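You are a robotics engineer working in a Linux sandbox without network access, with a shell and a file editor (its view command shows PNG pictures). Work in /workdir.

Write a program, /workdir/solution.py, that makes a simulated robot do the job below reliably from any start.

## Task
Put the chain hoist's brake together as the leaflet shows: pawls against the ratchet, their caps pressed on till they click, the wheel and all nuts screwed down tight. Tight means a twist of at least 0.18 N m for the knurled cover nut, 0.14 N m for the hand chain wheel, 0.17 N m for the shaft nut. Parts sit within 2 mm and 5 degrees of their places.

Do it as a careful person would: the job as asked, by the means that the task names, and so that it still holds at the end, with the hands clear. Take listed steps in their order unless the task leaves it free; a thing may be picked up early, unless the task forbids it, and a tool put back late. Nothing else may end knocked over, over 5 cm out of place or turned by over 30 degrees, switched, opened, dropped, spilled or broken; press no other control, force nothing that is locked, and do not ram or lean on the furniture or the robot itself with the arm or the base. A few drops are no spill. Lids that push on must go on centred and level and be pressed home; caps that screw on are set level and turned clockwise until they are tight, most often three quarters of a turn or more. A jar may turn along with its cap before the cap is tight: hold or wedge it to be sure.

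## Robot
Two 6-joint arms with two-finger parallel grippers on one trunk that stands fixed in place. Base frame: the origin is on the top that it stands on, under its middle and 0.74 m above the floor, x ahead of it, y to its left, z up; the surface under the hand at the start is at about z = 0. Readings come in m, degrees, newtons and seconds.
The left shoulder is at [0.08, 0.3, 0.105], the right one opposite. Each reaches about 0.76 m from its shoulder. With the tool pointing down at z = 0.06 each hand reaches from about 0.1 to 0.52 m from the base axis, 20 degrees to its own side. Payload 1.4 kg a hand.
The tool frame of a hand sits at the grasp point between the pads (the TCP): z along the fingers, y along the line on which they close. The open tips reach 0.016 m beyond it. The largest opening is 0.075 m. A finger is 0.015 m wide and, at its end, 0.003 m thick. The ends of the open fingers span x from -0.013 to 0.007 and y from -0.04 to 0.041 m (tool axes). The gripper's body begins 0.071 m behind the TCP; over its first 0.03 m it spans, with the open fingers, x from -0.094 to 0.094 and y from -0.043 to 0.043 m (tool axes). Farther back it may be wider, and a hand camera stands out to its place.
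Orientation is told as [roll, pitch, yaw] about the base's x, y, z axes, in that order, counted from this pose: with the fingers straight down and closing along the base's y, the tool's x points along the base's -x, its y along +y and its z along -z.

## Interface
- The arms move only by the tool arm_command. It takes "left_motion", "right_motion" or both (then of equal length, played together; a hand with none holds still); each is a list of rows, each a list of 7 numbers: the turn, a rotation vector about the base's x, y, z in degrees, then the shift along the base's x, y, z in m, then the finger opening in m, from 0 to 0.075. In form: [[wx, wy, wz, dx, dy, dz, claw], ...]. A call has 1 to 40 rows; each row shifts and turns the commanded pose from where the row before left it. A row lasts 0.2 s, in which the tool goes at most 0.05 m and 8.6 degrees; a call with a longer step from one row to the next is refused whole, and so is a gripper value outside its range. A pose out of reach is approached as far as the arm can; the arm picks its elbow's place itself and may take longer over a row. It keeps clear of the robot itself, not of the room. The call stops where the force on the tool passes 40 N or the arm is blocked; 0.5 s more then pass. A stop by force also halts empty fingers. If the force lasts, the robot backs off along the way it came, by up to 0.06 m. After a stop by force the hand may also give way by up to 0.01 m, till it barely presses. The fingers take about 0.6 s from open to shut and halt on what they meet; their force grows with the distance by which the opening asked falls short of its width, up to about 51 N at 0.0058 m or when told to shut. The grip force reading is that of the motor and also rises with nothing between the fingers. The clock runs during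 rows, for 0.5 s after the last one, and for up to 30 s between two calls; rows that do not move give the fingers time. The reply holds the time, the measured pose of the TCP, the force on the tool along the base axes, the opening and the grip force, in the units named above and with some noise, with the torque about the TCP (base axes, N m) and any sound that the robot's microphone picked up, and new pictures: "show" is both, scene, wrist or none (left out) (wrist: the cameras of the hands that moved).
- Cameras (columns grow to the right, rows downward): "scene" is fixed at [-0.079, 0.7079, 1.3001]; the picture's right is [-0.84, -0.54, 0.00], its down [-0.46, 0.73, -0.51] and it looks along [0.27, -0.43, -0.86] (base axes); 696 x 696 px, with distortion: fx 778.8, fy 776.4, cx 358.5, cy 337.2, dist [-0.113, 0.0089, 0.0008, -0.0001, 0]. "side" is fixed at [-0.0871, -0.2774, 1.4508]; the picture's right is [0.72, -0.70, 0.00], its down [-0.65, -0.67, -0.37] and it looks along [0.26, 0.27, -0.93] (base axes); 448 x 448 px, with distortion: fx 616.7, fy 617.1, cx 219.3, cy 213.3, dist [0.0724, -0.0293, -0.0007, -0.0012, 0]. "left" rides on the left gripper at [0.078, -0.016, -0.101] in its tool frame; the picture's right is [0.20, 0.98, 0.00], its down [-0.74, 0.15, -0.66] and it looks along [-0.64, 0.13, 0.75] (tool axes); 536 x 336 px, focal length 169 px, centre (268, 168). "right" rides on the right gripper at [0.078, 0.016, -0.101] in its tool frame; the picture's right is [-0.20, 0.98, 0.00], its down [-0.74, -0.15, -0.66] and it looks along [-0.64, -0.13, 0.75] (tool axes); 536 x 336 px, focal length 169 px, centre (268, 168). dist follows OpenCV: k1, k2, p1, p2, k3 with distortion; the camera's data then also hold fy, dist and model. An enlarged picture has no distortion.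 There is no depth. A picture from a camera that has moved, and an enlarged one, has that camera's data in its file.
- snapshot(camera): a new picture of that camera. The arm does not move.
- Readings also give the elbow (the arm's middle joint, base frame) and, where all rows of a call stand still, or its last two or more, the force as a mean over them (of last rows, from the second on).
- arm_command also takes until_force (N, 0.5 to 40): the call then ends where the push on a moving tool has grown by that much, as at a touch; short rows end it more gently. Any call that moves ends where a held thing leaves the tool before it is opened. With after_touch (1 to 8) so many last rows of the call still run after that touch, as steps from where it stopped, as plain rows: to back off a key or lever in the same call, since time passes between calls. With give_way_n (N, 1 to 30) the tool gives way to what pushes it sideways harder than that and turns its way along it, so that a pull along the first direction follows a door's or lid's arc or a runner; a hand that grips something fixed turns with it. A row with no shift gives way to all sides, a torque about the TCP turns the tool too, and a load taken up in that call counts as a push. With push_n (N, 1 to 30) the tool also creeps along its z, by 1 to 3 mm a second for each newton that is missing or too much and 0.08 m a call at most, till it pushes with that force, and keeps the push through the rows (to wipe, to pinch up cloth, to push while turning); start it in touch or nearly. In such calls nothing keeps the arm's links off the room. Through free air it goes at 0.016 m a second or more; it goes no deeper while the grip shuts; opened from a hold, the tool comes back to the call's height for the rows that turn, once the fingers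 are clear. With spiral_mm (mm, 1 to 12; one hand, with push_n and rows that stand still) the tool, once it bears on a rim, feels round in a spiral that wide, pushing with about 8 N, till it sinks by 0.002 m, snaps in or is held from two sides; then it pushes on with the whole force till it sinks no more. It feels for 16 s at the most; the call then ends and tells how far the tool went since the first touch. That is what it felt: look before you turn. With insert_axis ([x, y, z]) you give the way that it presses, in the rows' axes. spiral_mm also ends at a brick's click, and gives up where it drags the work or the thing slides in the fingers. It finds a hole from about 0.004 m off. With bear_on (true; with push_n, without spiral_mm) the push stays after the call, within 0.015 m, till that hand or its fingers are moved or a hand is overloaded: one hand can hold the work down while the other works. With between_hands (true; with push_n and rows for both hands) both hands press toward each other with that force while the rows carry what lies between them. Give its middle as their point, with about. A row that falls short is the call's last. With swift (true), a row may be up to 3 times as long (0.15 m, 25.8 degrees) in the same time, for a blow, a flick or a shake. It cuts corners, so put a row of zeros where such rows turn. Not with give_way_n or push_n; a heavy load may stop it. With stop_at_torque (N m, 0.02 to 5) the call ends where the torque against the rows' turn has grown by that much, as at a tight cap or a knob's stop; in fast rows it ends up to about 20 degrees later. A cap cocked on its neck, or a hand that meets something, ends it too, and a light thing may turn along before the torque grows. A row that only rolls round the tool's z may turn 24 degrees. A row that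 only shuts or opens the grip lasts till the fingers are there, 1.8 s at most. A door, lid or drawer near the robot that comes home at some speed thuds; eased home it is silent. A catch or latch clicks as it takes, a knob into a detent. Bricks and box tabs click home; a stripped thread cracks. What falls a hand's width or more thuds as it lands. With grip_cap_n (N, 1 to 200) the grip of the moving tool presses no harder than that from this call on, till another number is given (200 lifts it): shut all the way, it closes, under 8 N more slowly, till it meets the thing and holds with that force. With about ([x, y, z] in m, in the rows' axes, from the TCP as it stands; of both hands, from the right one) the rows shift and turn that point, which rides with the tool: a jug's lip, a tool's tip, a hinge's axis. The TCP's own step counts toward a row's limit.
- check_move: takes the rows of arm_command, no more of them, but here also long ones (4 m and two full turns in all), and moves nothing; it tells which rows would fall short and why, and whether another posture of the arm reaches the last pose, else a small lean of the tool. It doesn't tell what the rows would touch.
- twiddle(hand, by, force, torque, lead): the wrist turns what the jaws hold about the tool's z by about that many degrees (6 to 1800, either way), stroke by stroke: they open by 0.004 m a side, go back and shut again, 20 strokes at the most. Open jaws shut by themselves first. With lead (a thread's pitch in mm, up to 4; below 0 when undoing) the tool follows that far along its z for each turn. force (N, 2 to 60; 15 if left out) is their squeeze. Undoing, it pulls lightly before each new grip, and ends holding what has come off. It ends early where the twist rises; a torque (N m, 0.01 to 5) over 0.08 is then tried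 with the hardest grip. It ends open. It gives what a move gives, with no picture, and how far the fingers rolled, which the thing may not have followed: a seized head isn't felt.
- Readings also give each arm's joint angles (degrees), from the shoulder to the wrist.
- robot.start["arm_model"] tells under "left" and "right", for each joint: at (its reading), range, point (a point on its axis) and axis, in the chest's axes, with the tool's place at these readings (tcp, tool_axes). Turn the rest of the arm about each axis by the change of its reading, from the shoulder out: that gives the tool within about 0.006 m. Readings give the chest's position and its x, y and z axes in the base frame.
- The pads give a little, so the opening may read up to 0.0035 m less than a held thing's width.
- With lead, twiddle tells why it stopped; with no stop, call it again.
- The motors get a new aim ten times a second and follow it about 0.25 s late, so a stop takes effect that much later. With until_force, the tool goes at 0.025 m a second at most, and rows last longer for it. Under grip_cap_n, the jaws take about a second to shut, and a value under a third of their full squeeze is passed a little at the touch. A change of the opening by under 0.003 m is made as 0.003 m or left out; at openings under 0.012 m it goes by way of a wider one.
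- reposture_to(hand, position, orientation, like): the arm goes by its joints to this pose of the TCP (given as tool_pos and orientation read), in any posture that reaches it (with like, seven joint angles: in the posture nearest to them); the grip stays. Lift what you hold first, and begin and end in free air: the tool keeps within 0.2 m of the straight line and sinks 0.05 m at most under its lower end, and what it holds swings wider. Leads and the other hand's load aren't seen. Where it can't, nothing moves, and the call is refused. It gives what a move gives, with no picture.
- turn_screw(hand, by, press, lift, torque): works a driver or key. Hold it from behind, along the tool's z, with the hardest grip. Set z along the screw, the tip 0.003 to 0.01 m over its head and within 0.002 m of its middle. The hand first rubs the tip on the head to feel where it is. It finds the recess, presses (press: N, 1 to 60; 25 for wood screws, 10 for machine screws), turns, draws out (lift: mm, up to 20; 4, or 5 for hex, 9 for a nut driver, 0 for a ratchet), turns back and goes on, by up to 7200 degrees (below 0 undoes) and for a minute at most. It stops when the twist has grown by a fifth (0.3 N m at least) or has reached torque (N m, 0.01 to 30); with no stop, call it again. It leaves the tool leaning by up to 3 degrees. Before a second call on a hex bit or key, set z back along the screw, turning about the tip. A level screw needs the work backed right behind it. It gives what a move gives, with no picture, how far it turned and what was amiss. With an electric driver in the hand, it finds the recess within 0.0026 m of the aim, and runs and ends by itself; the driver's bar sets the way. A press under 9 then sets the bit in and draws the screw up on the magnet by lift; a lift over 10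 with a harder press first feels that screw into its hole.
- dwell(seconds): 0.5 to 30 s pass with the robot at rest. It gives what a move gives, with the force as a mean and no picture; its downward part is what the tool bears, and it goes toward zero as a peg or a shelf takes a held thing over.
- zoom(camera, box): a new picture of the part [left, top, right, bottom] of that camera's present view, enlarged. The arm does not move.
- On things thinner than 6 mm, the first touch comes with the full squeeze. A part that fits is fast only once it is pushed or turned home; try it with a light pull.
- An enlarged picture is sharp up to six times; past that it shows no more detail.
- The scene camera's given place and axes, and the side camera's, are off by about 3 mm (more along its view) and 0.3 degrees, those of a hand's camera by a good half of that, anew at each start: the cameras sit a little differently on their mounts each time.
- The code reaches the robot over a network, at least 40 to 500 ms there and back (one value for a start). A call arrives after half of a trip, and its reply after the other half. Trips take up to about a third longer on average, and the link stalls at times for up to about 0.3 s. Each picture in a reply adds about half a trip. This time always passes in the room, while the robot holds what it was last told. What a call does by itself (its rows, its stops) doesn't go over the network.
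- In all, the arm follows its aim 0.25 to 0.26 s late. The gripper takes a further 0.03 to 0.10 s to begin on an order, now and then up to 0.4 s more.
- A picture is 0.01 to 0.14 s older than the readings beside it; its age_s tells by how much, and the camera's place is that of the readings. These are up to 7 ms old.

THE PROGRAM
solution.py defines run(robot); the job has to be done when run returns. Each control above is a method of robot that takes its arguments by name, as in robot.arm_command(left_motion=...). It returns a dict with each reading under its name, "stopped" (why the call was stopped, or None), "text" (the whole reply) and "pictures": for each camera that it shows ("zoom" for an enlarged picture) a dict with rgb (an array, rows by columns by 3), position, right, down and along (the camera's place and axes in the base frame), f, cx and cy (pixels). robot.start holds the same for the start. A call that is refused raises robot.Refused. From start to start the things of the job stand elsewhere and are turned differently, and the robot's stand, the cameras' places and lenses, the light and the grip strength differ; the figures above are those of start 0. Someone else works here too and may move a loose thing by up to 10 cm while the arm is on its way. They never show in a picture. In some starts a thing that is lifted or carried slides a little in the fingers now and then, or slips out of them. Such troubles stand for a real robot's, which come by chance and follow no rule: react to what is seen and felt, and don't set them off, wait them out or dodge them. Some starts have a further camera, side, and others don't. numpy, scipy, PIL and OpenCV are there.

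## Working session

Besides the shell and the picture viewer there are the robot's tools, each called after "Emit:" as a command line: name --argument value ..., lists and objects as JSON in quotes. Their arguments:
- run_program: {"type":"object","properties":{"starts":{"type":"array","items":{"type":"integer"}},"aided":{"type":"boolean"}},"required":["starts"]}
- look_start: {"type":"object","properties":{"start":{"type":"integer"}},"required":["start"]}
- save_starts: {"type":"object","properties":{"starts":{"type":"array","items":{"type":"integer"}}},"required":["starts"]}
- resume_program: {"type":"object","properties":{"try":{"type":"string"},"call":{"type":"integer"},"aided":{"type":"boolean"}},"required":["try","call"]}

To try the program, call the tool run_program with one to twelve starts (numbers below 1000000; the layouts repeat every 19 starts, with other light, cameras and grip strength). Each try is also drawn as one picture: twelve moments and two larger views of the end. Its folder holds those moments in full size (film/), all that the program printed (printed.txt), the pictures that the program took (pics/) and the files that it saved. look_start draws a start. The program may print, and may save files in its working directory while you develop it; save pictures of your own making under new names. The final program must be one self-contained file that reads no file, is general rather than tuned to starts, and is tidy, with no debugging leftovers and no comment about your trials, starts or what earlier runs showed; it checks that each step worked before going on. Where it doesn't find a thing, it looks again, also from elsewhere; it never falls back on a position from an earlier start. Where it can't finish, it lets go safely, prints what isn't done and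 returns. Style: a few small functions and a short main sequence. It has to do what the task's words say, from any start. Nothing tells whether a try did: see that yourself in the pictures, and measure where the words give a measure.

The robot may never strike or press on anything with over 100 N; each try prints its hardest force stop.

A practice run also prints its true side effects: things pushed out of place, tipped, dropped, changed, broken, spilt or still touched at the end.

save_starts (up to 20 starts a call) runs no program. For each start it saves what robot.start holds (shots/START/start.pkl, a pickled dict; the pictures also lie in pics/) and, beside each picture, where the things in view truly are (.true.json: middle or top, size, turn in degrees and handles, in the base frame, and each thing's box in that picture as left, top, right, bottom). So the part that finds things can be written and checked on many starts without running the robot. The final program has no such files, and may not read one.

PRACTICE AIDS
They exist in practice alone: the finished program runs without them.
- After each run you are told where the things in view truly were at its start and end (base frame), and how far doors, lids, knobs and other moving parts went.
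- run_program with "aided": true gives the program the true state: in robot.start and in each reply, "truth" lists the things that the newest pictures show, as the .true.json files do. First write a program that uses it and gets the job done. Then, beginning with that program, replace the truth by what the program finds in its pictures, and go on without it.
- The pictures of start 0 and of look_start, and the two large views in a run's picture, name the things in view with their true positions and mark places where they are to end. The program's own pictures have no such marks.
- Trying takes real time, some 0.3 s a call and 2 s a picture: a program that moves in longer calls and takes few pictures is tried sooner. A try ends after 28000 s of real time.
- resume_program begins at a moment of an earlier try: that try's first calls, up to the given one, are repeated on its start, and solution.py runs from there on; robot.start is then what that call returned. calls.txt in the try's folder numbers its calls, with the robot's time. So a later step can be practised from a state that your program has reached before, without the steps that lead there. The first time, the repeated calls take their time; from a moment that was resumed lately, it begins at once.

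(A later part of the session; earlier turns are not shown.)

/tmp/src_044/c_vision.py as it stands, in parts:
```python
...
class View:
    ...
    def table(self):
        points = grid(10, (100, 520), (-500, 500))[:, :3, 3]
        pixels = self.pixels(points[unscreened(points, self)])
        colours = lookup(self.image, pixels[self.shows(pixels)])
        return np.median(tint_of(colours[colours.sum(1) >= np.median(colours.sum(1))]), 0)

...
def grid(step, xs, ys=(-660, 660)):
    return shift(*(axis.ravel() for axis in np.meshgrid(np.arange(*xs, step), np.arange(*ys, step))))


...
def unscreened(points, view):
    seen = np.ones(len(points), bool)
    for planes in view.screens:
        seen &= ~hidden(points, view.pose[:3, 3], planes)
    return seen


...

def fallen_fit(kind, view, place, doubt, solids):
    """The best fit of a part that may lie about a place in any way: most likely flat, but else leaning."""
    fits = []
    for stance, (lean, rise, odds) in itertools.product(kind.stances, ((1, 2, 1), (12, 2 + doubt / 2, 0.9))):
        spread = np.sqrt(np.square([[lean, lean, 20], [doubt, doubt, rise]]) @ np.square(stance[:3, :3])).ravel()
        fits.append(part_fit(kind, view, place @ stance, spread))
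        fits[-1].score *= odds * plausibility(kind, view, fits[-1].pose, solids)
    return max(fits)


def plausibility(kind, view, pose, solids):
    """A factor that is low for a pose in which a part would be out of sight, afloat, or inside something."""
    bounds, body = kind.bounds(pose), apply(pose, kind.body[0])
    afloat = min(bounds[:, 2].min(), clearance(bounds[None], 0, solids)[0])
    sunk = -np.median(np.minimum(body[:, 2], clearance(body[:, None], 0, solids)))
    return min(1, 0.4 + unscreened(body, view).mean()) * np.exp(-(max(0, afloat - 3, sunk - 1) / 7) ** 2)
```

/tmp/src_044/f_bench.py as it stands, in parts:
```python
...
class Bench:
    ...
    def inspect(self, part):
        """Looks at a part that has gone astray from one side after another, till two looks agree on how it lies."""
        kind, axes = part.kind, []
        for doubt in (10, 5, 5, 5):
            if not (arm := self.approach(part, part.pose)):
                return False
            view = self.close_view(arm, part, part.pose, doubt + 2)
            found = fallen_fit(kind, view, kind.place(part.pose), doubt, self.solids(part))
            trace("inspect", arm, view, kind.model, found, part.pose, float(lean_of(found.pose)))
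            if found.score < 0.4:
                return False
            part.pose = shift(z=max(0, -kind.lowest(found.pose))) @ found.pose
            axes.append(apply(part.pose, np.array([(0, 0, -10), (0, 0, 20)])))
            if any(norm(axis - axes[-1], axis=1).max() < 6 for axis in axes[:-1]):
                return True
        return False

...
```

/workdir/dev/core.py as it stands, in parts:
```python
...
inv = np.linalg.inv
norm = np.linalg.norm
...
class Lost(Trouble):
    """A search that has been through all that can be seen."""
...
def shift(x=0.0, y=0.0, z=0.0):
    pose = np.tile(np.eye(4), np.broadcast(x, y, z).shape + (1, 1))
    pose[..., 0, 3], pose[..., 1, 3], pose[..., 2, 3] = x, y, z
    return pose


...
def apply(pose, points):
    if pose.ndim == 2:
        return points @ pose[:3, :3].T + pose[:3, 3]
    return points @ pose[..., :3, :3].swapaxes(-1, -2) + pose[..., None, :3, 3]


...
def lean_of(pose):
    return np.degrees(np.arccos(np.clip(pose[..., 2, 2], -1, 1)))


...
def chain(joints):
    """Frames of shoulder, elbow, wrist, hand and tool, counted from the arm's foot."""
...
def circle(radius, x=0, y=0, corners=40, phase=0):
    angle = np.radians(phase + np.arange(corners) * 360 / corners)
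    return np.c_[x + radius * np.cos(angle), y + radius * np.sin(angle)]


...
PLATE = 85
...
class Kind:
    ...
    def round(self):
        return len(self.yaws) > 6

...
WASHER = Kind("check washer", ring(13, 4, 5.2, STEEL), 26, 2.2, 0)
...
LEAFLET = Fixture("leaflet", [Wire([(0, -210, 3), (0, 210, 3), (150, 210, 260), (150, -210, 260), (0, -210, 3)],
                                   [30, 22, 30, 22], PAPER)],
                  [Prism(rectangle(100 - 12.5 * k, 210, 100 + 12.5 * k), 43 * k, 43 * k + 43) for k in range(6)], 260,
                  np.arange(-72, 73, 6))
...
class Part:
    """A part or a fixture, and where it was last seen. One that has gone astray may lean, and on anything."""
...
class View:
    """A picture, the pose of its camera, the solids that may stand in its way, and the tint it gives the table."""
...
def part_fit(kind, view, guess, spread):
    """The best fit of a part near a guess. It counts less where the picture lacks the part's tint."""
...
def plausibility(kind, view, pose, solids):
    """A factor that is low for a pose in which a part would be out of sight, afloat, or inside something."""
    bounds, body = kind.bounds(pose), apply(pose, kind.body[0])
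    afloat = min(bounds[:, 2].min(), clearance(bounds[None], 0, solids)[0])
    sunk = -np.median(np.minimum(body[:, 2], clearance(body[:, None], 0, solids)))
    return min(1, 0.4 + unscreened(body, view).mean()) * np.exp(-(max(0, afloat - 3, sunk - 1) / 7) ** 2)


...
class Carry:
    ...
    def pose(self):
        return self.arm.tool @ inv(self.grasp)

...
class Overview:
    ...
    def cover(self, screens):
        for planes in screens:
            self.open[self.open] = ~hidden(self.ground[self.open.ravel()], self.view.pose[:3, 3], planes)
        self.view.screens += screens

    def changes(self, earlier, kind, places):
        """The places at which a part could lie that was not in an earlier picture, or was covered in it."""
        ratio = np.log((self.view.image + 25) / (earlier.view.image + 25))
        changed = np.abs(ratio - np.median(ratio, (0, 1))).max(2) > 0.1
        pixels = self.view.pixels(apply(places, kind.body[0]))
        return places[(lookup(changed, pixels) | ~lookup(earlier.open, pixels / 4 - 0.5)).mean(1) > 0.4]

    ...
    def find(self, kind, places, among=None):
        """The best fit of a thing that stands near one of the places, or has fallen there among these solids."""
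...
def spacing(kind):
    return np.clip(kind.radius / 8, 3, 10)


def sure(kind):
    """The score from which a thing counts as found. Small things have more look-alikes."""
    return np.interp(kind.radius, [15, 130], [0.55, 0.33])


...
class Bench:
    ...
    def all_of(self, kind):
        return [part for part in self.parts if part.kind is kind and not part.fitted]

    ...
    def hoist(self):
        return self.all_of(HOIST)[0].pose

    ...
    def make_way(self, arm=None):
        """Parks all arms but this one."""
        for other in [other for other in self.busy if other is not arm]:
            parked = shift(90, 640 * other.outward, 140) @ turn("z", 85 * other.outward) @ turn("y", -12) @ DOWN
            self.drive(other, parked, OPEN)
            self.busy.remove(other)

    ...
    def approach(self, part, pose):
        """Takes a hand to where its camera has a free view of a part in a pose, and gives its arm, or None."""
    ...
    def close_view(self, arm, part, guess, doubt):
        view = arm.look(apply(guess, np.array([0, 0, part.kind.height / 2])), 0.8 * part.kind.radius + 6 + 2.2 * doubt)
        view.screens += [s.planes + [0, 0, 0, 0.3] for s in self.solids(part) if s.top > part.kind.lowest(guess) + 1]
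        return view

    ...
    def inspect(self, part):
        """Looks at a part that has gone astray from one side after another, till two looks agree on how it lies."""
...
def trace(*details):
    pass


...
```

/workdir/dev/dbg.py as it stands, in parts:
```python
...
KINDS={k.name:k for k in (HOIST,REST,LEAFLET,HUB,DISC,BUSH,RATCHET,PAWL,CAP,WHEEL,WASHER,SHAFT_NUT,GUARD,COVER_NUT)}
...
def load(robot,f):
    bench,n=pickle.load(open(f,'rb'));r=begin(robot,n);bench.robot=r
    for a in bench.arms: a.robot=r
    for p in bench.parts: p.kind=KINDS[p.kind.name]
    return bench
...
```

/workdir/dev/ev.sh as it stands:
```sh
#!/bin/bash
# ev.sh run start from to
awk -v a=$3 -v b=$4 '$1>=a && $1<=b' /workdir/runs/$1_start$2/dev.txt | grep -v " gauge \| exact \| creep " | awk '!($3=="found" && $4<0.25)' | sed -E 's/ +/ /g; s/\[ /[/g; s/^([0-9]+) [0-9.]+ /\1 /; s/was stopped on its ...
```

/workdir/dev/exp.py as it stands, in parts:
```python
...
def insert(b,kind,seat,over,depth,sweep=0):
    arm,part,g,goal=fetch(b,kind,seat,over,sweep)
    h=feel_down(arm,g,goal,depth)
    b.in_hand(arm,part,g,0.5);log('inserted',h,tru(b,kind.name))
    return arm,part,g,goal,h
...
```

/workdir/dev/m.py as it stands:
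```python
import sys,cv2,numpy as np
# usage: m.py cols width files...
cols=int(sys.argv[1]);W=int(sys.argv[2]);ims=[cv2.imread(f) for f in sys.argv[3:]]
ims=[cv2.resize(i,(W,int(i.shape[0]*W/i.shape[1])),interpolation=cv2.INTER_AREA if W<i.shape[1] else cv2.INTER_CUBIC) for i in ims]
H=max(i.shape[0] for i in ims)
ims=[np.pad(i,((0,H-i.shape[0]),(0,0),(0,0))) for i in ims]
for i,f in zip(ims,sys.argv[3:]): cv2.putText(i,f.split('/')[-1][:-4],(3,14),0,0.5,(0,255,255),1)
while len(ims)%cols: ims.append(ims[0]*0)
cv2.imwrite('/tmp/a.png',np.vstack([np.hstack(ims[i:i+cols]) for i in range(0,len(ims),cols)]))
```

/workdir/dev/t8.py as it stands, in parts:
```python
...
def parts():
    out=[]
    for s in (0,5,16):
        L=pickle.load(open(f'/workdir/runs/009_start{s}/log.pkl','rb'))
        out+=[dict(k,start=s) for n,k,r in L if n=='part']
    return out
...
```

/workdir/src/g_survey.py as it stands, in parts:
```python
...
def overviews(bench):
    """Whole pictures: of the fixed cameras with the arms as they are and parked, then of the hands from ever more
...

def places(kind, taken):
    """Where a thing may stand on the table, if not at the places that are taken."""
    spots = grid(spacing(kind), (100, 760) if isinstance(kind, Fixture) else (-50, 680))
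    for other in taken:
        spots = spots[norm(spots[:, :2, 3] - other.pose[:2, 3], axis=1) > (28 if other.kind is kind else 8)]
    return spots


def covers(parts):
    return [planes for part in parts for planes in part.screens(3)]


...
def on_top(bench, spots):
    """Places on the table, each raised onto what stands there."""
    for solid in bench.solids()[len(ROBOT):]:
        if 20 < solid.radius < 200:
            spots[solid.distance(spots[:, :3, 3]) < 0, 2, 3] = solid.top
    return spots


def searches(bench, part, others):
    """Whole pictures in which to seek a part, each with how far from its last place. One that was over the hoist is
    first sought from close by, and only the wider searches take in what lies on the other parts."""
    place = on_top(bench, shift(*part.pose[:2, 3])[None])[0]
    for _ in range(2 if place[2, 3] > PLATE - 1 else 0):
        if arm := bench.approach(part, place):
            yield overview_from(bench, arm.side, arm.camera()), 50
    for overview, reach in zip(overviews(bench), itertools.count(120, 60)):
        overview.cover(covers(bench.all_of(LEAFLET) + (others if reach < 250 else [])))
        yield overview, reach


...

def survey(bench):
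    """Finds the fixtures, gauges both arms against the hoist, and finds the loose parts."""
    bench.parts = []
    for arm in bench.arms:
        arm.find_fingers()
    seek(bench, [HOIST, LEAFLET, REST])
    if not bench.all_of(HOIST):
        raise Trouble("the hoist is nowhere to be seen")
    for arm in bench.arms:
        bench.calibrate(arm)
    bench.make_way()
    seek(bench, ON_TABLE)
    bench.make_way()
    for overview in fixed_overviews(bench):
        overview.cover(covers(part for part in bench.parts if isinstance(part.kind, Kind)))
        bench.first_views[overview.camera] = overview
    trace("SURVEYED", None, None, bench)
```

```bash
cd /workdir; head -24 runs/045_start197/dev.txt | sed -E 's/ +/ /g' | cut -c1-150; ls runs/045_start197/pics | head -30 | tr '\n' ' '
```

```text
654 1125.0 found 0.21 [ 8.23 -13.86 -0.83 2.69 -0.64 5.96] [ 336.69 -174.64 134.81] check washer right
655 1125.0 found 0.23 [ 0.05 -0.24 3.24 3.27 1.26 0.7 ] [ 370.27 -181.74 129.55] check washer right
656 1125.0 found 0.59 [10.22 47.48 -1.33 -0.52 2.51 4.66] [ 348.48 -180.49 133.51] check washer right
658 1128.5 inspect right 0.26 [-44.96 -26.88 -14.77 13.43 -5.81 -11.14] [ 348.89 -183.7 115.41] 42.28
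661 1132.8 found 0.37 [ 9.87 32.07 -0.04 0.09 -0.11 -5.45] [ 397.09 -132.11 123.4 ] check washer right
662 1132.8 found 0.2 [-15.49 -4.73 -0.46 -1.07 7.85 0.43] [ 323.93 -142.15 129.28] check washer right
663 1132.8 found 0.25 [-7.89 -3.61 2.53 3.21 8.41 3.47] [ 328.21 -114.59 132.32] check washer right
664 1132.8 found 0.27 [-0.23 -0.17 1.86 -0.48 -1.27 -0.32] [ 342.52 -100.27 128.53] check washer right
666 1137.4 inspect right 0.0 [ -9.87 -32.07 0.04 4.55 -1.4 -5.17] [ 398.15 -132.43 116.46] 0.0
668 1137.4 found 0.23 [ 2.67 -3.52 1.45 4.19 1.04 2.17] [ 263.19 -160.96 2.17] check washer scene
669 1137.4 found 0.41 [ 5.79 40.28 0.82 2.74 -0.68 4.9 ] [ 291.74 -129.68 4.9 ] check washer scene
670 1137.4 found 0.29 [-0.14 0.03 0.17 -1.13 6.79 1.13] [ 281.87 -101.21 1.13] check washer scene
671 1137.4 found 0.21 [ 0.27 -0.1 -0.38 -5.1 0.64 -0.46] [ 253.9 -134.36 -0.46] check washer scene
672 1137.4 found 0.27 [-0.22 -0.01 0.14 8.71 7.85 2.73] [ 276.71 -103.15 2.73] check washer scene
674 1143.8 inspect right 0.02 [ -7.96 -35.19 -1.95 10.78 6.37 3.99] [ 302.67 -123.19 1.6 ] 5.62
677 1149.7 found 0.28 [2.44 4.52 4.93 0.4 0.57 1.09] [349.4 -38.43 1.09] check washer scene
678 1149.7 found 0.28 [ 0.16 0.02 -0.03 -2.16 7.63 1.31] [334.84 -55.37 24.31] check washer scene
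679 1149.7 found 0.21 [ 0.18 -0.14 -0.03 -3.4 -7.48 -2.07] [354.6 -61.48 20.93] check washer scene
680 1149.7 found 0.34 [-13.23 1.54 -1.09 -3.82 1.67 -1.39] [ 507.18 -121.33 -1.39] check washer scene
681 1149.7 found 0.23 [ 6.97 -0.35 -1.41 4.8 -0.14 2.43] [ 323.8 -108.14 87.43] check washer scene
684 1158.1 found 0.22 [-7.51 -4.65 -2.2 -3.8 3.69 -3.55] [ 171.2 -260.31 -3.55] check washer left
685 1158.1 found 0.59 [ 9.13 21.51 0.42 0.91 1.21 5.42] [ 499.91 -157.79 73.42] check washer left
688 1169.2 inspect right 0.4 [ -9.04 -21.68 -2.31 -9.15 13.6 -11.85] [ 487.37 -142.88 68.01] 0.26
692 1177.8 found 0.43 [15.72 17.42 1.51 2.99 2.56 4.33] [ 591.99 -261.44 4.33] check washer left
813_scene.json 813_scene.png 816_right.json 816_right.png 817_zoom.json 817_zoom.png 818_zoom.json 818_zoom.png 819_zoom.json 819_zoom.png 821_zoom.json 821_zoom.png 823_right.json 823_right.png 824_zoom.json 824_zoom.png 825_zoom.json 825_zoom.png 826_zoom.json 826_zoom.png 827_zoom.json 827_zoom.png 829_zoom.json 829_zoom.png 830_scene.json 830_scene.png 831_zoom.json 831_zoom.png 832_zoom.json 832_zoom.png 
```

```bash
cd /workdir/runs/045_start197; python3 ../../dev/m.py 3 530 pics/816_right.png tr/0654_found.jpg tr/0655_found.jpg tr/0656_found.jpg tr/0658_inspect.jpg pics/823_right.png
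```

```text
(no output)
```

View /tmp/a.png

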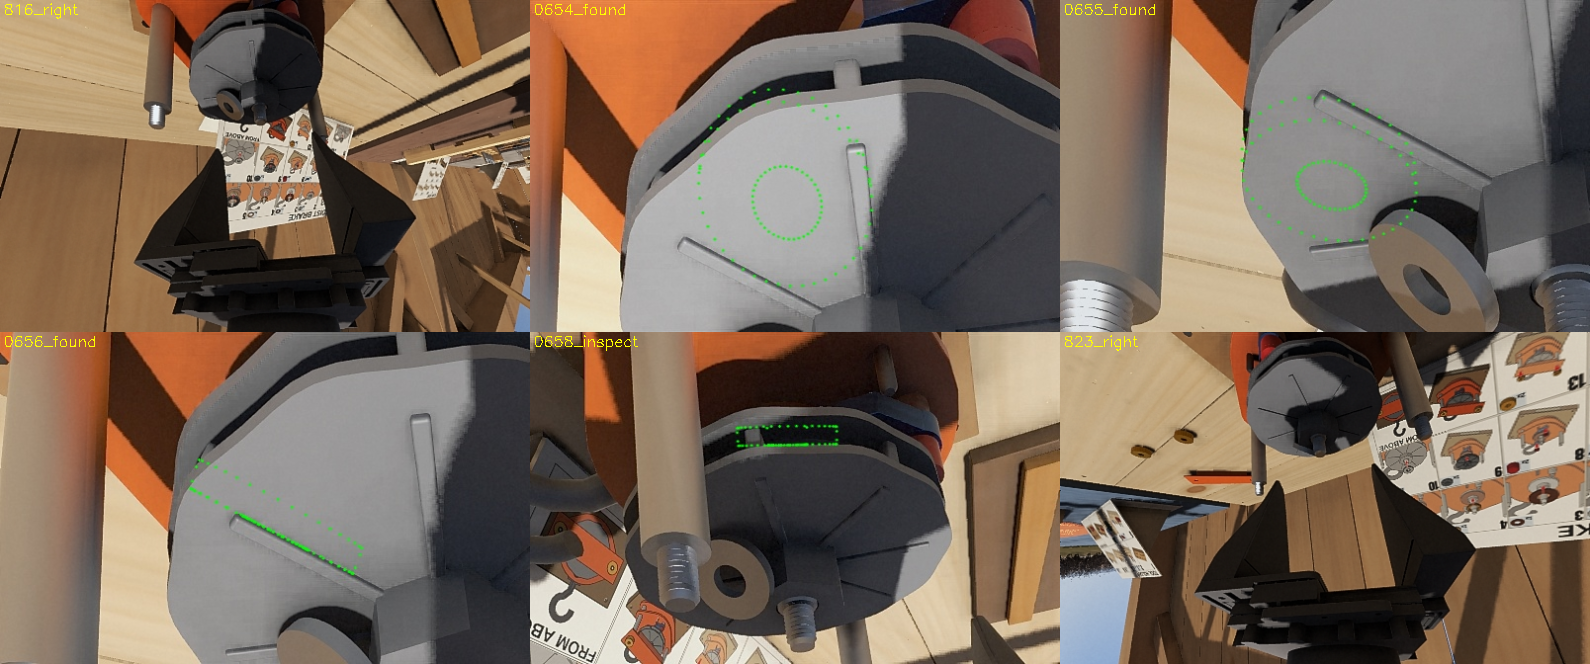

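```bash
cd /workdir; cat > dev/t50.py <<'E'
import sys,pickle,time;sys.path.insert(0,'/workdir/dev')
import dbg,core
from core import *
b,n=pickle.load(open('/workdir/runs/044_start197/ck_9.pkl','rb'))
for p in b.parts: p.kind=dbg.KINDS[p.kind.name]
solids=[s for p in b.parts if p.kind is not WASHER for s in p.solids()]
for f in ('044_start197/tr/0756_gauge','045_start197/tr/0658_inspect'):
    what,(pic,pose,screens),model,found,guess,*_=pickle.load(open(f'/workdir/runs/{f}.pkl','rb'))
    v=View(pic,pose,screens,b.arms[1].table)
    place=b.hoist@shift(0,0,135)
    for lean,doubt,reps in ((12,20,4),(25,20,4),(25,20,12)):
        res=[]
        t=time.time()
        for k in range(6):
            fs=[]
            for r in range(reps):
                g=part_fit(WASHER,v,place,[lean,lean,20,doubt,doubt,8]);s0=g.score
                ray=v.pose[:3,3]-g.pose[:3,3];facing=abs(ray@g.pose[:3,2])/norm(ray)
                g.score*=plausibility(WASHER,v,g.pose,solids)*min(1,0.5+2*facing);fs.append(g)
            g=max(fs);res.append((round(g.score,2),(g.pose[:3,3]-b.hoist[:3,3]).round().tolist(),round(float(lean_of(g.pose)))))
        print(f[-12:],lean,doubt,reps,round(time.time()-t,1),res)
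E
OMP_NUM_THREADS=1 python3 dev/t50.py | sed 's/np.float64//g'
```

```text
r/0756_gauge 12 20 4 1.9 [((0.38), [5.0, -16.0, 159.0], 36), ((0.88), [13.0, -20.0, 138.0], 41), ((0.88), [13.0, -20.0, 138.0], 41), ((0.29), [10.0, 24.0, 145.0], 33), ((0.88), [13.0, -20.0, 138.0], 41), ((0.88), [13.0, -20.0, 138.0], 41)]
r/0756_gauge 25 20 4 1.9 [((0.27), [-5.0, -5.0, 130.0], 43), ((0.27), [-5.0, -5.0, 130.0], 43), ((0.27), [-5.0, -5.0, 130.0], 43), ((0.27), [-5.0, -5.0, 130.0], 43), ((0.27), [-5.0, -5.0, 130.0], 43), ((0.27), [-5.0, -5.0, 130.0], 43)]
r/0756_gauge 25 20 12 5.5 [((0.87), [13.0, -20.0, 138.0], 41), ((0.27), [-5.0, -5.0, 130.0], 43), ((0.27), [-5.0, -5.0, 130.0], 43), ((0.27), [-5.0, -5.0, 130.0], 43), ((0.27), [-5.0, -5.0, 130.0], 43), ((0.27), [-5.0, -5.0, 130.0], 43)]
0658_inspect 12 20 4 1.5 [((0.53), [17.0, -12.0, 132.0], 36), ((0.86), [12.0, -20.0, 137.0], 41), ((0.34), [14.0, 4.0, 143.0], 24), ((0.89), [12.0, -20.0, 137.0], 41), ((0.87), [12.0, -20.0, 137.0], 41), ((0.87), [12.0, -20.0, 137.0], 41)]
0658_inspect 25 20 4 1.5 [((0.88), [12.0, -20.0, 137.0], 41), ((0.88), [12.0, -20.0, 137.0], 41), ((0.87), [13.0, -20.0, 137.0], 41), ((0.89), [12.0, -20.0, 137.0], 41), ((0.91), [12.0, -20.0, 137.0], 41), ((0.31), [9.0, 6.0, 151.0], 53)]
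0658_inspect 25 20 12 4.3 [((0.89), [12.0, -20.0, 137.0], 41), ((0.91), [12.0, -20.0, 137.0], 42), ((0.89), [12.0, -20.0, 137.0], 41), ((0.9), [12.0, -20.0, 137.0], 41), ((0.9), [12.0, -20.0, 137.0], 42), ((0.91), [12.0, -20.0, 138.0], 41)]
```

```bash
cd /workdir; cat > /tmp/e5.py <<'E'
import sys; sys.path.insert(0,'/workdir/dev'); from sub import sub
s=open('/workdir/src/g_survey.py').read()
a=s.index('def searches');b=s.index('def survey')
s=s[:a]+'''def near_guesses(bench, part, taken):
    """Good fits from close by, for a part that was over the hoist and may lie or lean on it."""
    kind = part.kind
    spots = on_top(bench, shift(*part.pose[:2, 3]) @ shift(*np.vstack([(0, 0), circle(25, corners=6)]).T))
    for _ in range(3 if spots[0, 2, 3] > PLATE - 1 else 0):
        if arm := bench.approach(part, spots[0]):
            view = bench.close_view(arm, part, spots[0], 20)
            fits = sorted((fallen_fit(kind, view, spot, 12, bench.solids()) for spot in spots), reverse=True)
            trace("near", arm, view, kind.model, fits[0], spots[0])
            yield from (found for found in fits if found.score > sure(kind) and len(vacant(kind, taken, found.pose)))


def far_guesses(bench, part, taken):
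    """Fits from whole pictures, ever farther from a part's last place, and in the end on other parts too."""
    kind = part.kind
    for overview, reach in zip(overviews(bench), itertools.count(120, 60)):
        overview.cover(covers(bench.all_of(LEAFLET) + (taken if reach < 250 else [])))
        spots = places(kind, taken)
        spots = on_top(bench, spots[norm(spots[:, :2, 3] - part.pose[:2, 3], axis=1) < reach])
        if overview.camera in bench.first_views:
            spots = overview.changes(bench.first_views[overview.camera], kind, spots)
        found = overview.find(kind, spots, bench.solids())
        if found.score > 0.65 * sure(kind):
            yield found


def find_again(bench, part):
    """Looks for a part that has gone astray, and checks each guess from close by."""
    bench.carry = None
    bench.make_way()
    bench.parts.remove(part)
    taken = [other for other in bench.parts if isinstance(other.kind, Kind)]
    for found in itertools.chain(near_guesses(bench, part, taken), far_guesses(bench, part, taken)):
        taken.append(Part(part.kind, found.pose, astray=True))
        if bench.inspect(taken[-1]):
            bench.parts.append(taken[-1])
            return
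    raise Lost(f"the {part.kind.name} is nowhere to be seen")


'''+s[b:]
open('/workdir/src/g_survey.py','w').write(s)
sub('g_survey.py','''def places(kind, taken):
    """Where a thing may stand on the table, if not at the places that are taken."""
    spots = grid(spacing(kind), (100, 760) if isinstance(kind, Fixture) else (-50, 680))
    for other in taken:
        spots = spots[norm(spots[:, :2, 3] - other.pose[:2, 3], axis=1) > (28 if other.kind is kind else 8)]
    return spots
''','''def vacant(kind, taken, spots):
    """Those of the spots for a thing that are not taken by others."""
    spots = spots.reshape(-1, 4, 4)
    for other in taken:
        spots = spots[norm(spots[:, :2, 3] - other.pose[:2, 3], axis=1) > (28 if other.kind is kind else 8)]
    return spots


def places(kind, taken):
    """Where a thing may stand on the table."""
    return vacant(kind, taken, grid(spacing(kind), (100, 760) if isinstance(kind, Fixture) else (-50, 680)))
''')
sub('c_vision.py','''    """A factor that is low for a pose in which a part would be out of sight, afloat, or inside something."""
    bounds, body = kind.bounds(pose), apply(pose, kind.body[0])
''','''    """A factor that is low for a pose in which a part would be hidden, a mere line, afloat, or inside something."""
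    bounds, body, eye = kind.bounds(pose), apply(pose, kind.body[0]), apply(inv(pose), view.pose[:3, 3])
    in_sight = min(unscreened(body, view).mean(), 2.5 * abs(eye[2]) / norm(eye) + (kind.height > 7))
''','''    return min(1, 0.4 + unscreened(body, view).mean()) * np.exp''','''    return min(1, 0.4 + in_sight) * np.exp''')
E
python3 /tmp/e5.py; python3 dev/build.py
```

```text
(no output)
```

Emit:
resume_program --try "044_start197" --call 758 --aided true

```text
start 197: the program ran to its end; ended at 1263 s after 129 calls; force stops 0; side effects: none; picture: runs/046_start197/film.png
truly, at the start (base frame, m): brake hub middle [0.174, 0.207, 0.03], turned -94.0 degrees; friction disc middle [0.264, 0.204, 0.023], turned -94.0 degrees; friction disc middle [0.258, 0.118, 0.023], turned -94.0 degrees; bronze bush middle [0.169, 0.127, 0.024], turned -94.0 degrees; ratchet ring middle [0.252, 0.029, 0.024], turned -94.0 degrees; check washer middle [0.164, 0.052, 0.023], turned -94.0 degrees; pawl middle [0.266, -0.306, 0.004], turned -73.0 degrees; pawl middle [0.356, -0.318, 0.004], turned -59.0 degrees; wheel guard middle [0.518, -0.543, 0.009], turned -135.0 degrees; pawl cap middle [0.235, -0.369, 0.006], turned -98.0 degrees; knurled cover nut middle [0.347, -0.536, 0.007], turned 175.0 degrees; pawl cap middle [0.288, -0.584, 0.006], turned -31.0 degrees; knurled cover nut middle [0.373, -0.427, 0.007], turned 75.0 degrees; hand chain wheel middle [0.515, -0.339, 0.02], turned 79.0 degrees; shaft nut middle [0.154, -0.302, 0.006], turned 66.0 degrees; brake parts rest middle [0.213, 0.119, 0.011], turned -94.0 degrees
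truly, at the end (base frame, m): check washer middle [0.373, -0.17, 0.138], turned 131.0 degrees; pawl middle [0.322, -0.157, 0.097], turned -89.0 degrees; wheel guard middle [0.518, -0.543, 0.009], turned -135.0 degrees; pawl cap middle [0.313, -0.15, 0.107], turned -3.0 degrees; knurled cover nut middle [0.347, -0.536, 0.007], turned 175.0 degrees; knurled cover nut middle [0.373, -0.427, 0.007], turned 75.0 degrees; hand chain wheel middle [0.36, -0.15, 0.123], turned 167.0 degrees; shaft nut middle [0.154, -0.302, 0.006], turned 66.0 degrees; packing block middle [0.24, 0.915, 0.018], turned -90.0 degrees
end the check washer is nowhere to be seen
```

```bash
cd /workdir; head -8 runs/046_start197/dev.txt | sed -E 's/ +/ /g' | cut -c1-150; python3 dev/m.py 3 530 $(ls runs/046_start197/tr/*near.jpg)
```

```text
653 1125.1 near right 0.34 [ 8.95 -4.19 -2.76 12.73 -19.57 0.91] [ 379.71 -159.74 129.76]
655 1129.7 near right 0.32 [ 0.16 -0.24 3.15 16.05 62.61 0.86] [383.03 -77.56 129.71]
657 1134.2 near right 0.81 [ 39.16 12.79 -0.49 11.85 -18.99 8.21] [ 378.83 -159.16 137.06]
659 1138.2 inspect right 0.29 [-41.42 -14.86 1.94 3.68 -5.69 -7.14] [ 380.53 -158.86 127.37] 3.25
661 1138.2 found 0.32 [ 6.64 27.61 -1.64 0.84 -1.25 -0.34] [ 286.84 -121.25 -0.34] check washer scene
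662 1138.2 found 0.35 [ 5.34 43.13 -1.15 5.87 -6.27 5.16] [ 294.87 -108.27 5.16] check washer scene
663 1138.2 found 0.24 [-0.08 -0.03 0.85 4.9 2.08 1.07] [ 254.9 -144.92 1.07] check washer scene
664 1138.2 found 0.28 [-0.22 0.09 0.31 6.22 -0.71 0.61] [ 277.22 -129.71 0.61] check washer scene
```

View /tmp/a.png

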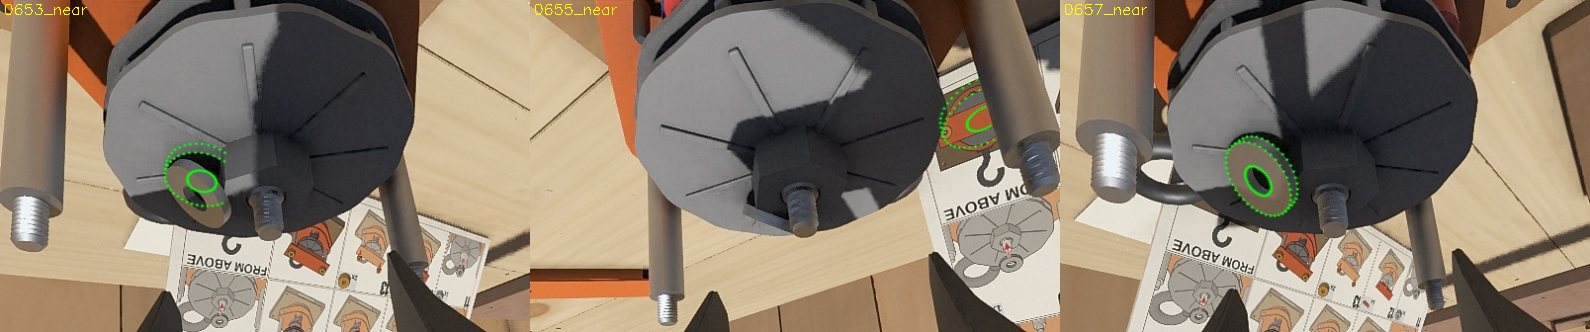

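```bash
cd /workdir; cat > /tmp/e6.py <<'E'
import sys; sys.path.insert(0,'/workdir/dev'); from sub import sub
sub('c_vision.py','''def fallen_fit(kind, view, place, doubt, solids):
    """The best fit of a part that may lie about a place in any way: most likely flat, but else leaning."""
    fits = []
    for stance, (lean, rise, odds) in itertools.product(kind.stances, ((1, 2, 1), (12, 2 + doubt / 2, 0.9))):
''','''def fallen_fit(kind, view, guess, doubt, solids):
    """The best fit of a part that may lie as guessed or there in any other way: most likely flat, but else leaning."""
    place, fits = kind.place(guess), []
    stances = [inv(place) @ guess, *kind.stances]
    for stance, (lean, rise, odds) in itertools.product(stances, ((1, 2, 1), (12, 2 + doubt / 2, 0.9))):
''')
sub('f_bench.py','fallen_fit(kind, view, kind.place(part.pose), doubt,','fallen_fit(kind, view, part.pose, doubt,')
E
python3 /tmp/e6.py; python3 dev/build.py
```

```text
(no output)
```

Emit:
resume_program --try "044_start197" --call 758 --aided true

```text
start 197: the program ran to its end; ended at 1167 s after 40 calls; force stops 0; side effects: none; picture: runs/047_start197/film.png
truly, at the start (base frame, m): brake hub middle [0.174, 0.207, 0.03], turned -94.0 degrees; friction disc middle [0.264, 0.204, 0.023], turned -94.0 degrees; friction disc middle [0.258, 0.118, 0.023], turned -94.0 degrees; bronze bush middle [0.169, 0.127, 0.024], turned -94.0 degrees; ratchet ring middle [0.252, 0.029, 0.024], turned -94.0 degrees; check washer middle [0.164, 0.052, 0.023], turned -94.0 degrees; pawl middle [0.266, -0.306, 0.004], turned -73.0 degrees; pawl middle [0.356, -0.318, 0.004], turned -59.0 degrees; wheel guard middle [0.518, -0.543, 0.009], turned -135.0 degrees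; pawl cap middle [0.235, -0.369, 0.006], turned -98.0 degrees; knurled cover nut middle [0.347, -0.536, 0.007], turned 175.0 degrees; pawl cap middle [0.288, -0.584, 0.006], turned -31.0 degrees; knurled cover nut middle [0.373, -0.427, 0.007], turned 75.0 degrees; hand chain wheel middle [0.515, -0.339, 0.02], turned 79.0 degrees; shaft nut middle [0.154, -0.302, 0.006], turned 66.0 degrees; brake parts rest middle [0.213, 0.119, 0.011], turned -94.0 degrees
truly, at the end (base frame, m): check washer middle [0.36, -0.149, 0.146], turned 97.0 degrees; pawl middle [0.322, -0.157, 0.097], turned -89.0 degrees; wheel guard middle [0.518, -0.543, 0.009], turned -135.0 degrees; pawl cap middle [0.313, -0.15, 0.107], turned -3.0 degrees; knurled cover nut middle [0.347, -0.536, 0.007], turned 175.0 degrees; knurled cover nut middle [0.373, -0.427, 0.007], turned 75.0 degrees; hand chain wheel middle [0.36, -0.15, 0.123], turned 167.0 degrees; shaft nut middle [0.154, -0.302, 0.006], turned 66.0 degrees; hoist brake leaflet middle [0.595, 0.071, 0.133], turned -94.0 degrees; brake parts rest middle [0.213, 0.119, 0.011], turned -94.0 degrees
```

```bash
cd /workdir; dev/ev.sh 047 197 0 2000 130 | head -20; echo; dev/ev.sh 044 201 800 880 150; echo;  dev/ev.sh 044 191 612 650 130
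```

```text
653 near right 0.8 [39.71 12.14 -0.28 12.41 -19.51 9.03] [379.39 -159.68 137.88]
655 inspect right 0.42 [378.79 -158.14 137.54] 40.17
657 inspect right 0.86 [378.42 -158.99 137.99] 41.6
658 FETCH check washer right 3.7 tilt 30 sweep 0
660 sight right 0.87 [378.2 -160.19 136.52]
666 sight right 0.87 [378.99 -160.81 137.69]
670 grip right w 22.6 None
672 held right 0.8 [378.61 -160.83 164.19]
674 held right 0.77 [366.08 -140.72 167.71]
679 aligned [-0.11 0.2 -0.16 0.33 -0.1 15.14] right w 22.6 None
689 sight right 0.78 [366.84 -139.91 143.82]
689 SEAT 0.78 [0.02 -0.1 -0.6 -0.25 0.15 -0.18]
690 DONE check washer [([0.36, -0.149, 0.146], 97.0, 0, [0.144, 0.148])]

801 held left 0.85 [392.61 -254.12 30.01]
804 held left 0.83 [354.4 122.35 185.47]
816 aligned [0.09 -0.04 -0.17 0.61 -0.46 10.85] left w 25.8 None
819 stroke True [0.17 0.7 -120.19 0.17 0.67 7.47] [0.07, -0.22, 0.05] left w 25.8 None
820 pulled 7.5 1.7 [-3.5, -4.3, -17.3] left w 25.5 None
826 TROUBLE the knurled cover nut is not between the fingers knurled cover nut [([0.36, 0.12, 0.178], -176.0, 0, [0.171, 0.184]), ([0.314, -0.391, 0.0
833 sight left 0.84 [353.84 122.31 171.78]
833 SEAT 0.84 [-0.04 -0.01 -7.5 0.89 0.8 7.78]
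834 REGRIP knurled cover nut left 4.3 tilt 35
846 grip left w 25.8 None
847 held left 0.86 [353.8 121.68 171.82]
848 pulled 7.8 1.7 [0.5, 3.5, -14.4] left w 25.8 None
854 stroke True [-0.01 -0.32 -119.9 -0.29 0.61 7.64] [0.18, -0.03, 0.08] left w 25.8 None
858 stroke True [-0.2 -0.37 -119.79 -0.41 1. 6.24] [0.05, -0.06, 0.06] left w 25.8 None
862 stroke True [-0.34 -0.64 -119.48 0.12 0.27 5.03] [0.1, 0.05, 0.05] left w 25.8 None
866 stroke True [-0.39 -0.04 -119.84 -0.52 0.78 5.58] [0.1, 0.0, 0.07] left w 25.5 None
870 stroke True [-0.31 -0.77 -119.77 -0.06 0.35 4.81] [0.08, 0.01, 0.06] left w 25.5 None
874 stroke True [-0.4 -0.79 -119.42 0.29 0.5 4.81] [0.08, -0.03, 0.08] left w 25.5 None
879 stroke True [-0.5 -0.43 -119.62 -0.15 0.11 2.85] [0.09, -0.19, 0.04] left w 25.2 None

612 sight left 0.87 [228.36 192.76 0.69]
618 sight left 0.88 [228.37 192.9 -0.19]
622 grip left w 22.9 None
624 TROUBLE the shaft nut is not well in the hand shaft nut [([0.232, 0.196, 0.006], -146.0, 0, [0.0, 0.011])]
631 found 0.49 [275.54 294.57 22.72] shaft nut scene
632 found 0.57 [232.06 190.57 0.23] shaft nut scene
634 inspect left 0.9 [231.21 190.95 0.15] 0.31
637 inspect right 0.85 [228.62 192.04 0.1 ] 0.23
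639 FETCH shaft nut left 6.3 tilt 25 sweep 90
641 sight left 0.82 [230.76 191.35 0.63]
649 sight left 0.79 [230.64 191.26 0.88]
```

```bash
cd /workdir; dev/ev.sh 044 203 778 830 130; echo; dev/ev.sh 044 200 338 410 130; echo; dev/ev.sh 044 197 408 440 130
```

```text
780 sight left 0.78 [301.6 3.7 147.53]
780 SEAT 0.78 [-0.21 0.27 -36.3 0.21 -0.02 -0.47]
781 DONE shaft nut [([0.31, 0.0, 0.153], 63.0, 0, [0.148, 0.159])]
782 FETCH wheel guard left 3.3 tilt 35 sweep 0
784 sight left 0.26 [499.8 640.54 -0.89]
785 TROUBLE the wheel guard is not where it was wheel guard [([0.458, -0.176, 0.009], 100.0, 0, [0.0, 0.017])]
792 found 0.56 [493.73 654.44 10.07] wheel guard scene
794 inspect left 0.0 [494.86 666.34 -29.73] 32.72
796 found 0.5 [516.09 642.85 -10.76] wheel guard side
798 inspect left 0.04 [520.41 645.45 -19.62] 36.35
803 found 0.48 [468.37 625.98 4.82] wheel guard left
805 inspect left 0.0 [488.35 648.16 -49.54] 26.76
807 found 0.55 [161.08 651.4 14.56] wheel guard scene
809 inspect left 0.04 [156.39 674.98 -24.93] 17.49
811 found 0.48 [557.61 651.44 -13.99] wheel guard side
813 inspect left 0.0 [563.4 666.88 -33.82] 44.34
817 found 0.48 [212.22 632.88 -11.72] wheel guard right
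820 inspect left 0.15 [209.95 639.89 -12.94] 49.29
826 found 0.25 [497.39 94.5 -5.09] wheel guard right
827 found 0.25 [512.03 109.48 -12.75] wheel guard right
830 found 0.58 [435.12 653.37 11.14] wheel guard scene

340 held right 0.74 [325.7 169. 92.52]
342 swung [-0.06 0.45 5.46 -1.08 -1.61 2.56]
347 sight right 0.78 [325.62 168.69 95.08]
347 SEAT 0.78 [-6.56 6.57 3.91 -0.46 -0.7 2.08]
351 sight left 0.68 [326.47 167.87 95.14]
351 SEAT 0.68 [-5.9 6.38 3.17 -0.56 0.48 2.14]
352 TROUBLE the pawl does not sit right pawl [([0.328, 0.156, 0.098], -135.0, 9, [0.09, 0.106]), ([0.393, 0.112, 0.097], 46.0, 7, 
359 sight left 0.72 [325.98 168.08 95.46]
359 SEAT 0.72 [-4.99 6.75 2.52 -0.33 0. 2.46]
360 REGRIP pawl left 4.3 tilt 25
370 grip left w 16.3 None
371 held left 0.68 [325.61 167.37 95.69]
374 held left 0.73 [325.46 166.92 92.75]
375 swung [0.36 0.09 5.82 0.85 0.83 -0.43]
380 sight left 0.74 [325.8 167.83 93.37]
380 SEAT 0.74 [-3.73 5.47 2.85 -0.04 0.07 0.37]
383 sight left 0.73 [326.23 168.15 93.76]
383 SEAT 0.73 [-2.92 5.35 1.83 -0.57 0.11 0.76]
384 TROUBLE the pawl does not sit right pawl [([0.328, 0.157, 0.097], -136.0, 7, [0.09, 0.103]), ([0.393, 0.112, 0.097], 46.0, 7, 
391 sight left 0.75 [325.64 167.98 93.45]
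391 SEAT 0.75 [-3.91 5.41 2.81 -0.01 -0.15 0.45]
392 REGRIP pawl left 5.4 tilt 40
404 grip left w 16.3 None
405 held left 0.65 [325.65 168.22 93.45]
408 held left 0.78 [325.9 166.74 92.33]
410 swung [-0.66 1.03 5.37 1.07 0.7 -1.13]

412 grip right w 16.4 None
414 TROUBLE the pawl is not well in the hand pawl [([0.26, -0.297, 0.004], -81.0, 0, [0.0, 0.008]), ([0.399, -0.143, 0.097], 91.0,
421 found 0.45 [198.93 -398.33 4.18] pawl scene
423 found 0.34 [186.3 -374. 5.71] pawl scene
426 inspect right 0.41 [188.85 -361.93 14.31] 76.9
428 inspect right 0.31 [190.17 -364.34 15.01] 93.93
430 found 0.76 [257.5 -279.82 -1.06] pawl side
432 inspect right 0.78 [259.23 -282.06 -0.42] 0.34
434 inspect right 0.83 [259.13 -282.76 0.67] 0.18
435 FETCH pawl right 3.8 tilt 20 sweep 0
437 sight right 0.82 [258.38 -282.69 0.2 ]
```

```bash
cd /workdir; grep "wheel guard" runs/044_start203/dev.txt | head -8 | sed -E 's/ +/ /g' | cut -c1-150; dev/ev.sh 044 203 830 870 130; awk '$1>=820 && $1<=826' runs/044_start201/moves.txt | cut -c1-230; cd runs/044_start203; n=$(grep "found.*wheel guard" dev.txt | head -1 | cut -d' ' -f1); python3 ../../dev/m.py 3 500 pics/000_scene.png $(ls tr/00${n}_found.jpg tr/0784_sight.jpg tr/0792_found.jpg tr/0794_inspect.jpg tr/0807_found.jpg) || ls pics | head
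```

```text
25 64.2 found 0.32 [ 0. 0. 3.8 3.77 -2.83 0. ] [ 442.42 -175.95 0. ] wheel guard scene
26 64.2 found 0.46 [ 0. 0. -0.56 -12.87 -2.59 0. ] [497.13 647.41 0. ] wheel guard scene
52 64.2 wheel guard [497.13 647.41 0. ] -1 err [ 39.13 823.41]
782 1474.3 FETCH wheel guard left 3.3 tilt 35 sweep 0
785 1483.6 TROUBLE the wheel guard is not where it was wheel guard [([0.458, -0.176, 0.009], 100.0, 0, [0.0, 0.017])]
792 1493.2 found 0.56 [-26.91 26.45 84.96 -6.27 4.44 10.07] [493.73 654.44 10.07] wheel guard scene
796 1501.9 found 0.5 [-19.17 8.5 46.86 -3.91 2.85 -10.76] [516.09 642.85 -10.76] wheel guard side
803 1526.1 found 0.48 [-31.29 29.16 59.33 12.98 -27.31 4.82] [468.37 625.98 4.82] wheel guard left
830 found 0.58 [435.12 653.37 11.14] wheel guard scene
833 inspect left 0.0 [443.62 667.9 -27.73] 41.14
835 found 0.45 [374.54 53.37 8.24] wheel guard side
837 inspect left 0.18 [393.66 48.66 -18.08] 29.06
840 found 0.37 [298.04 80.85 13.4 ] wheel guard left
841 found 0.32 [273.47 44.87 76.51] wheel guard left
842 found 0.32 [332.84 60.51 33. ] wheel guard left
843 found 0.27 [261.08 36.25 85.39] wheel guard left
844 found 0.26 [296.39 42.03 84.64] wheel guard left
846 inspect left 0.12 [312.41 79.98 -3.32] 0.41
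849 found 0.4 [285.68 93.66 27.77] wheel guard left
850 found 0.39 [301.73 89.25 17.96] wheel guard left
851 found 0.4 [248.06 46.31 16.32] wheel guard left
853 inspect left 0.14 [246.56 59.11 -9.32] 0.35
856 found 0.47 [368.43 643.87 -3.11] wheel guard left
858 inspect left 0.01 [367.15 648.46 -21.75] 36.7
860 found 0.58 [444.12 -174.91 -2.18] wheel guard scene
863 inspect right 0.73 [449.85 -175.03 1.7 ] 0.15
865 inspect right 0.84 [450.97 -172.99 2.29] 0.31
866 FETCH wheel guard right 2.9 tilt 25 sweep 0
868 sight right 0.86 [449. -174.06 1.45]
820 1225.2 l 5 [-0.4, 0.4, -0.2, -0.5, 0.0, 8.5] 0.0 {} -> [360.2, 127.3, 197.6] F [-3.5, -4.3, -17.3] M [-0.09, -0.12, 0.0] w 25.5 60.1 
821 1226.1 l 1 [0.0, 0.0, 0.0, 0.0, -0.0, -7.0] 0.0 {} -> [359.9, 127.1, 196.7] F [0.3, -2.8, -1.5] M [0.08, 0.11, 0.0] w 25.5 59.8 
822 1227.1 l 1 [0.0, 0.0, 0.0, 0.0, 0.0, 0.0] 41.0 {} -> [360.3, 126.7, 197.2] F [-2.1, 0.1, -1.9] M [0.02, -0.03, 0.04] w 41.4 0.0 
823 1231.2 l 17 [1.2, -1.2, 120.2, 0.8, -7.0, 2.3] 41.0 {} -> [361.2, 118.8, 199.9] F [-1.8, 3.3, -1.6] M [-0.08, 0.0, -0.06] w 41.4 0.0 
824 1232.0 l 1 [0.3, 0.8, 0.2, -0.9, -0.1, -1.3] 41.0 {} -> [361.1, 119.3, 199.9] F [-1.3, 3.6, -2.2] M [0.04, 0.0, -0.04] w 41.4 0.0 
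825 1233.3 l 1 [0.0, 0.0, 0.0, 0.0, 0.0, 0.0] 0.0 {} -> [363.0, 119.9, 201.1] F [-0.4, 1.5, 0.2] M [0.02, -0.02, 0.0] w 0.0 45.4 
```

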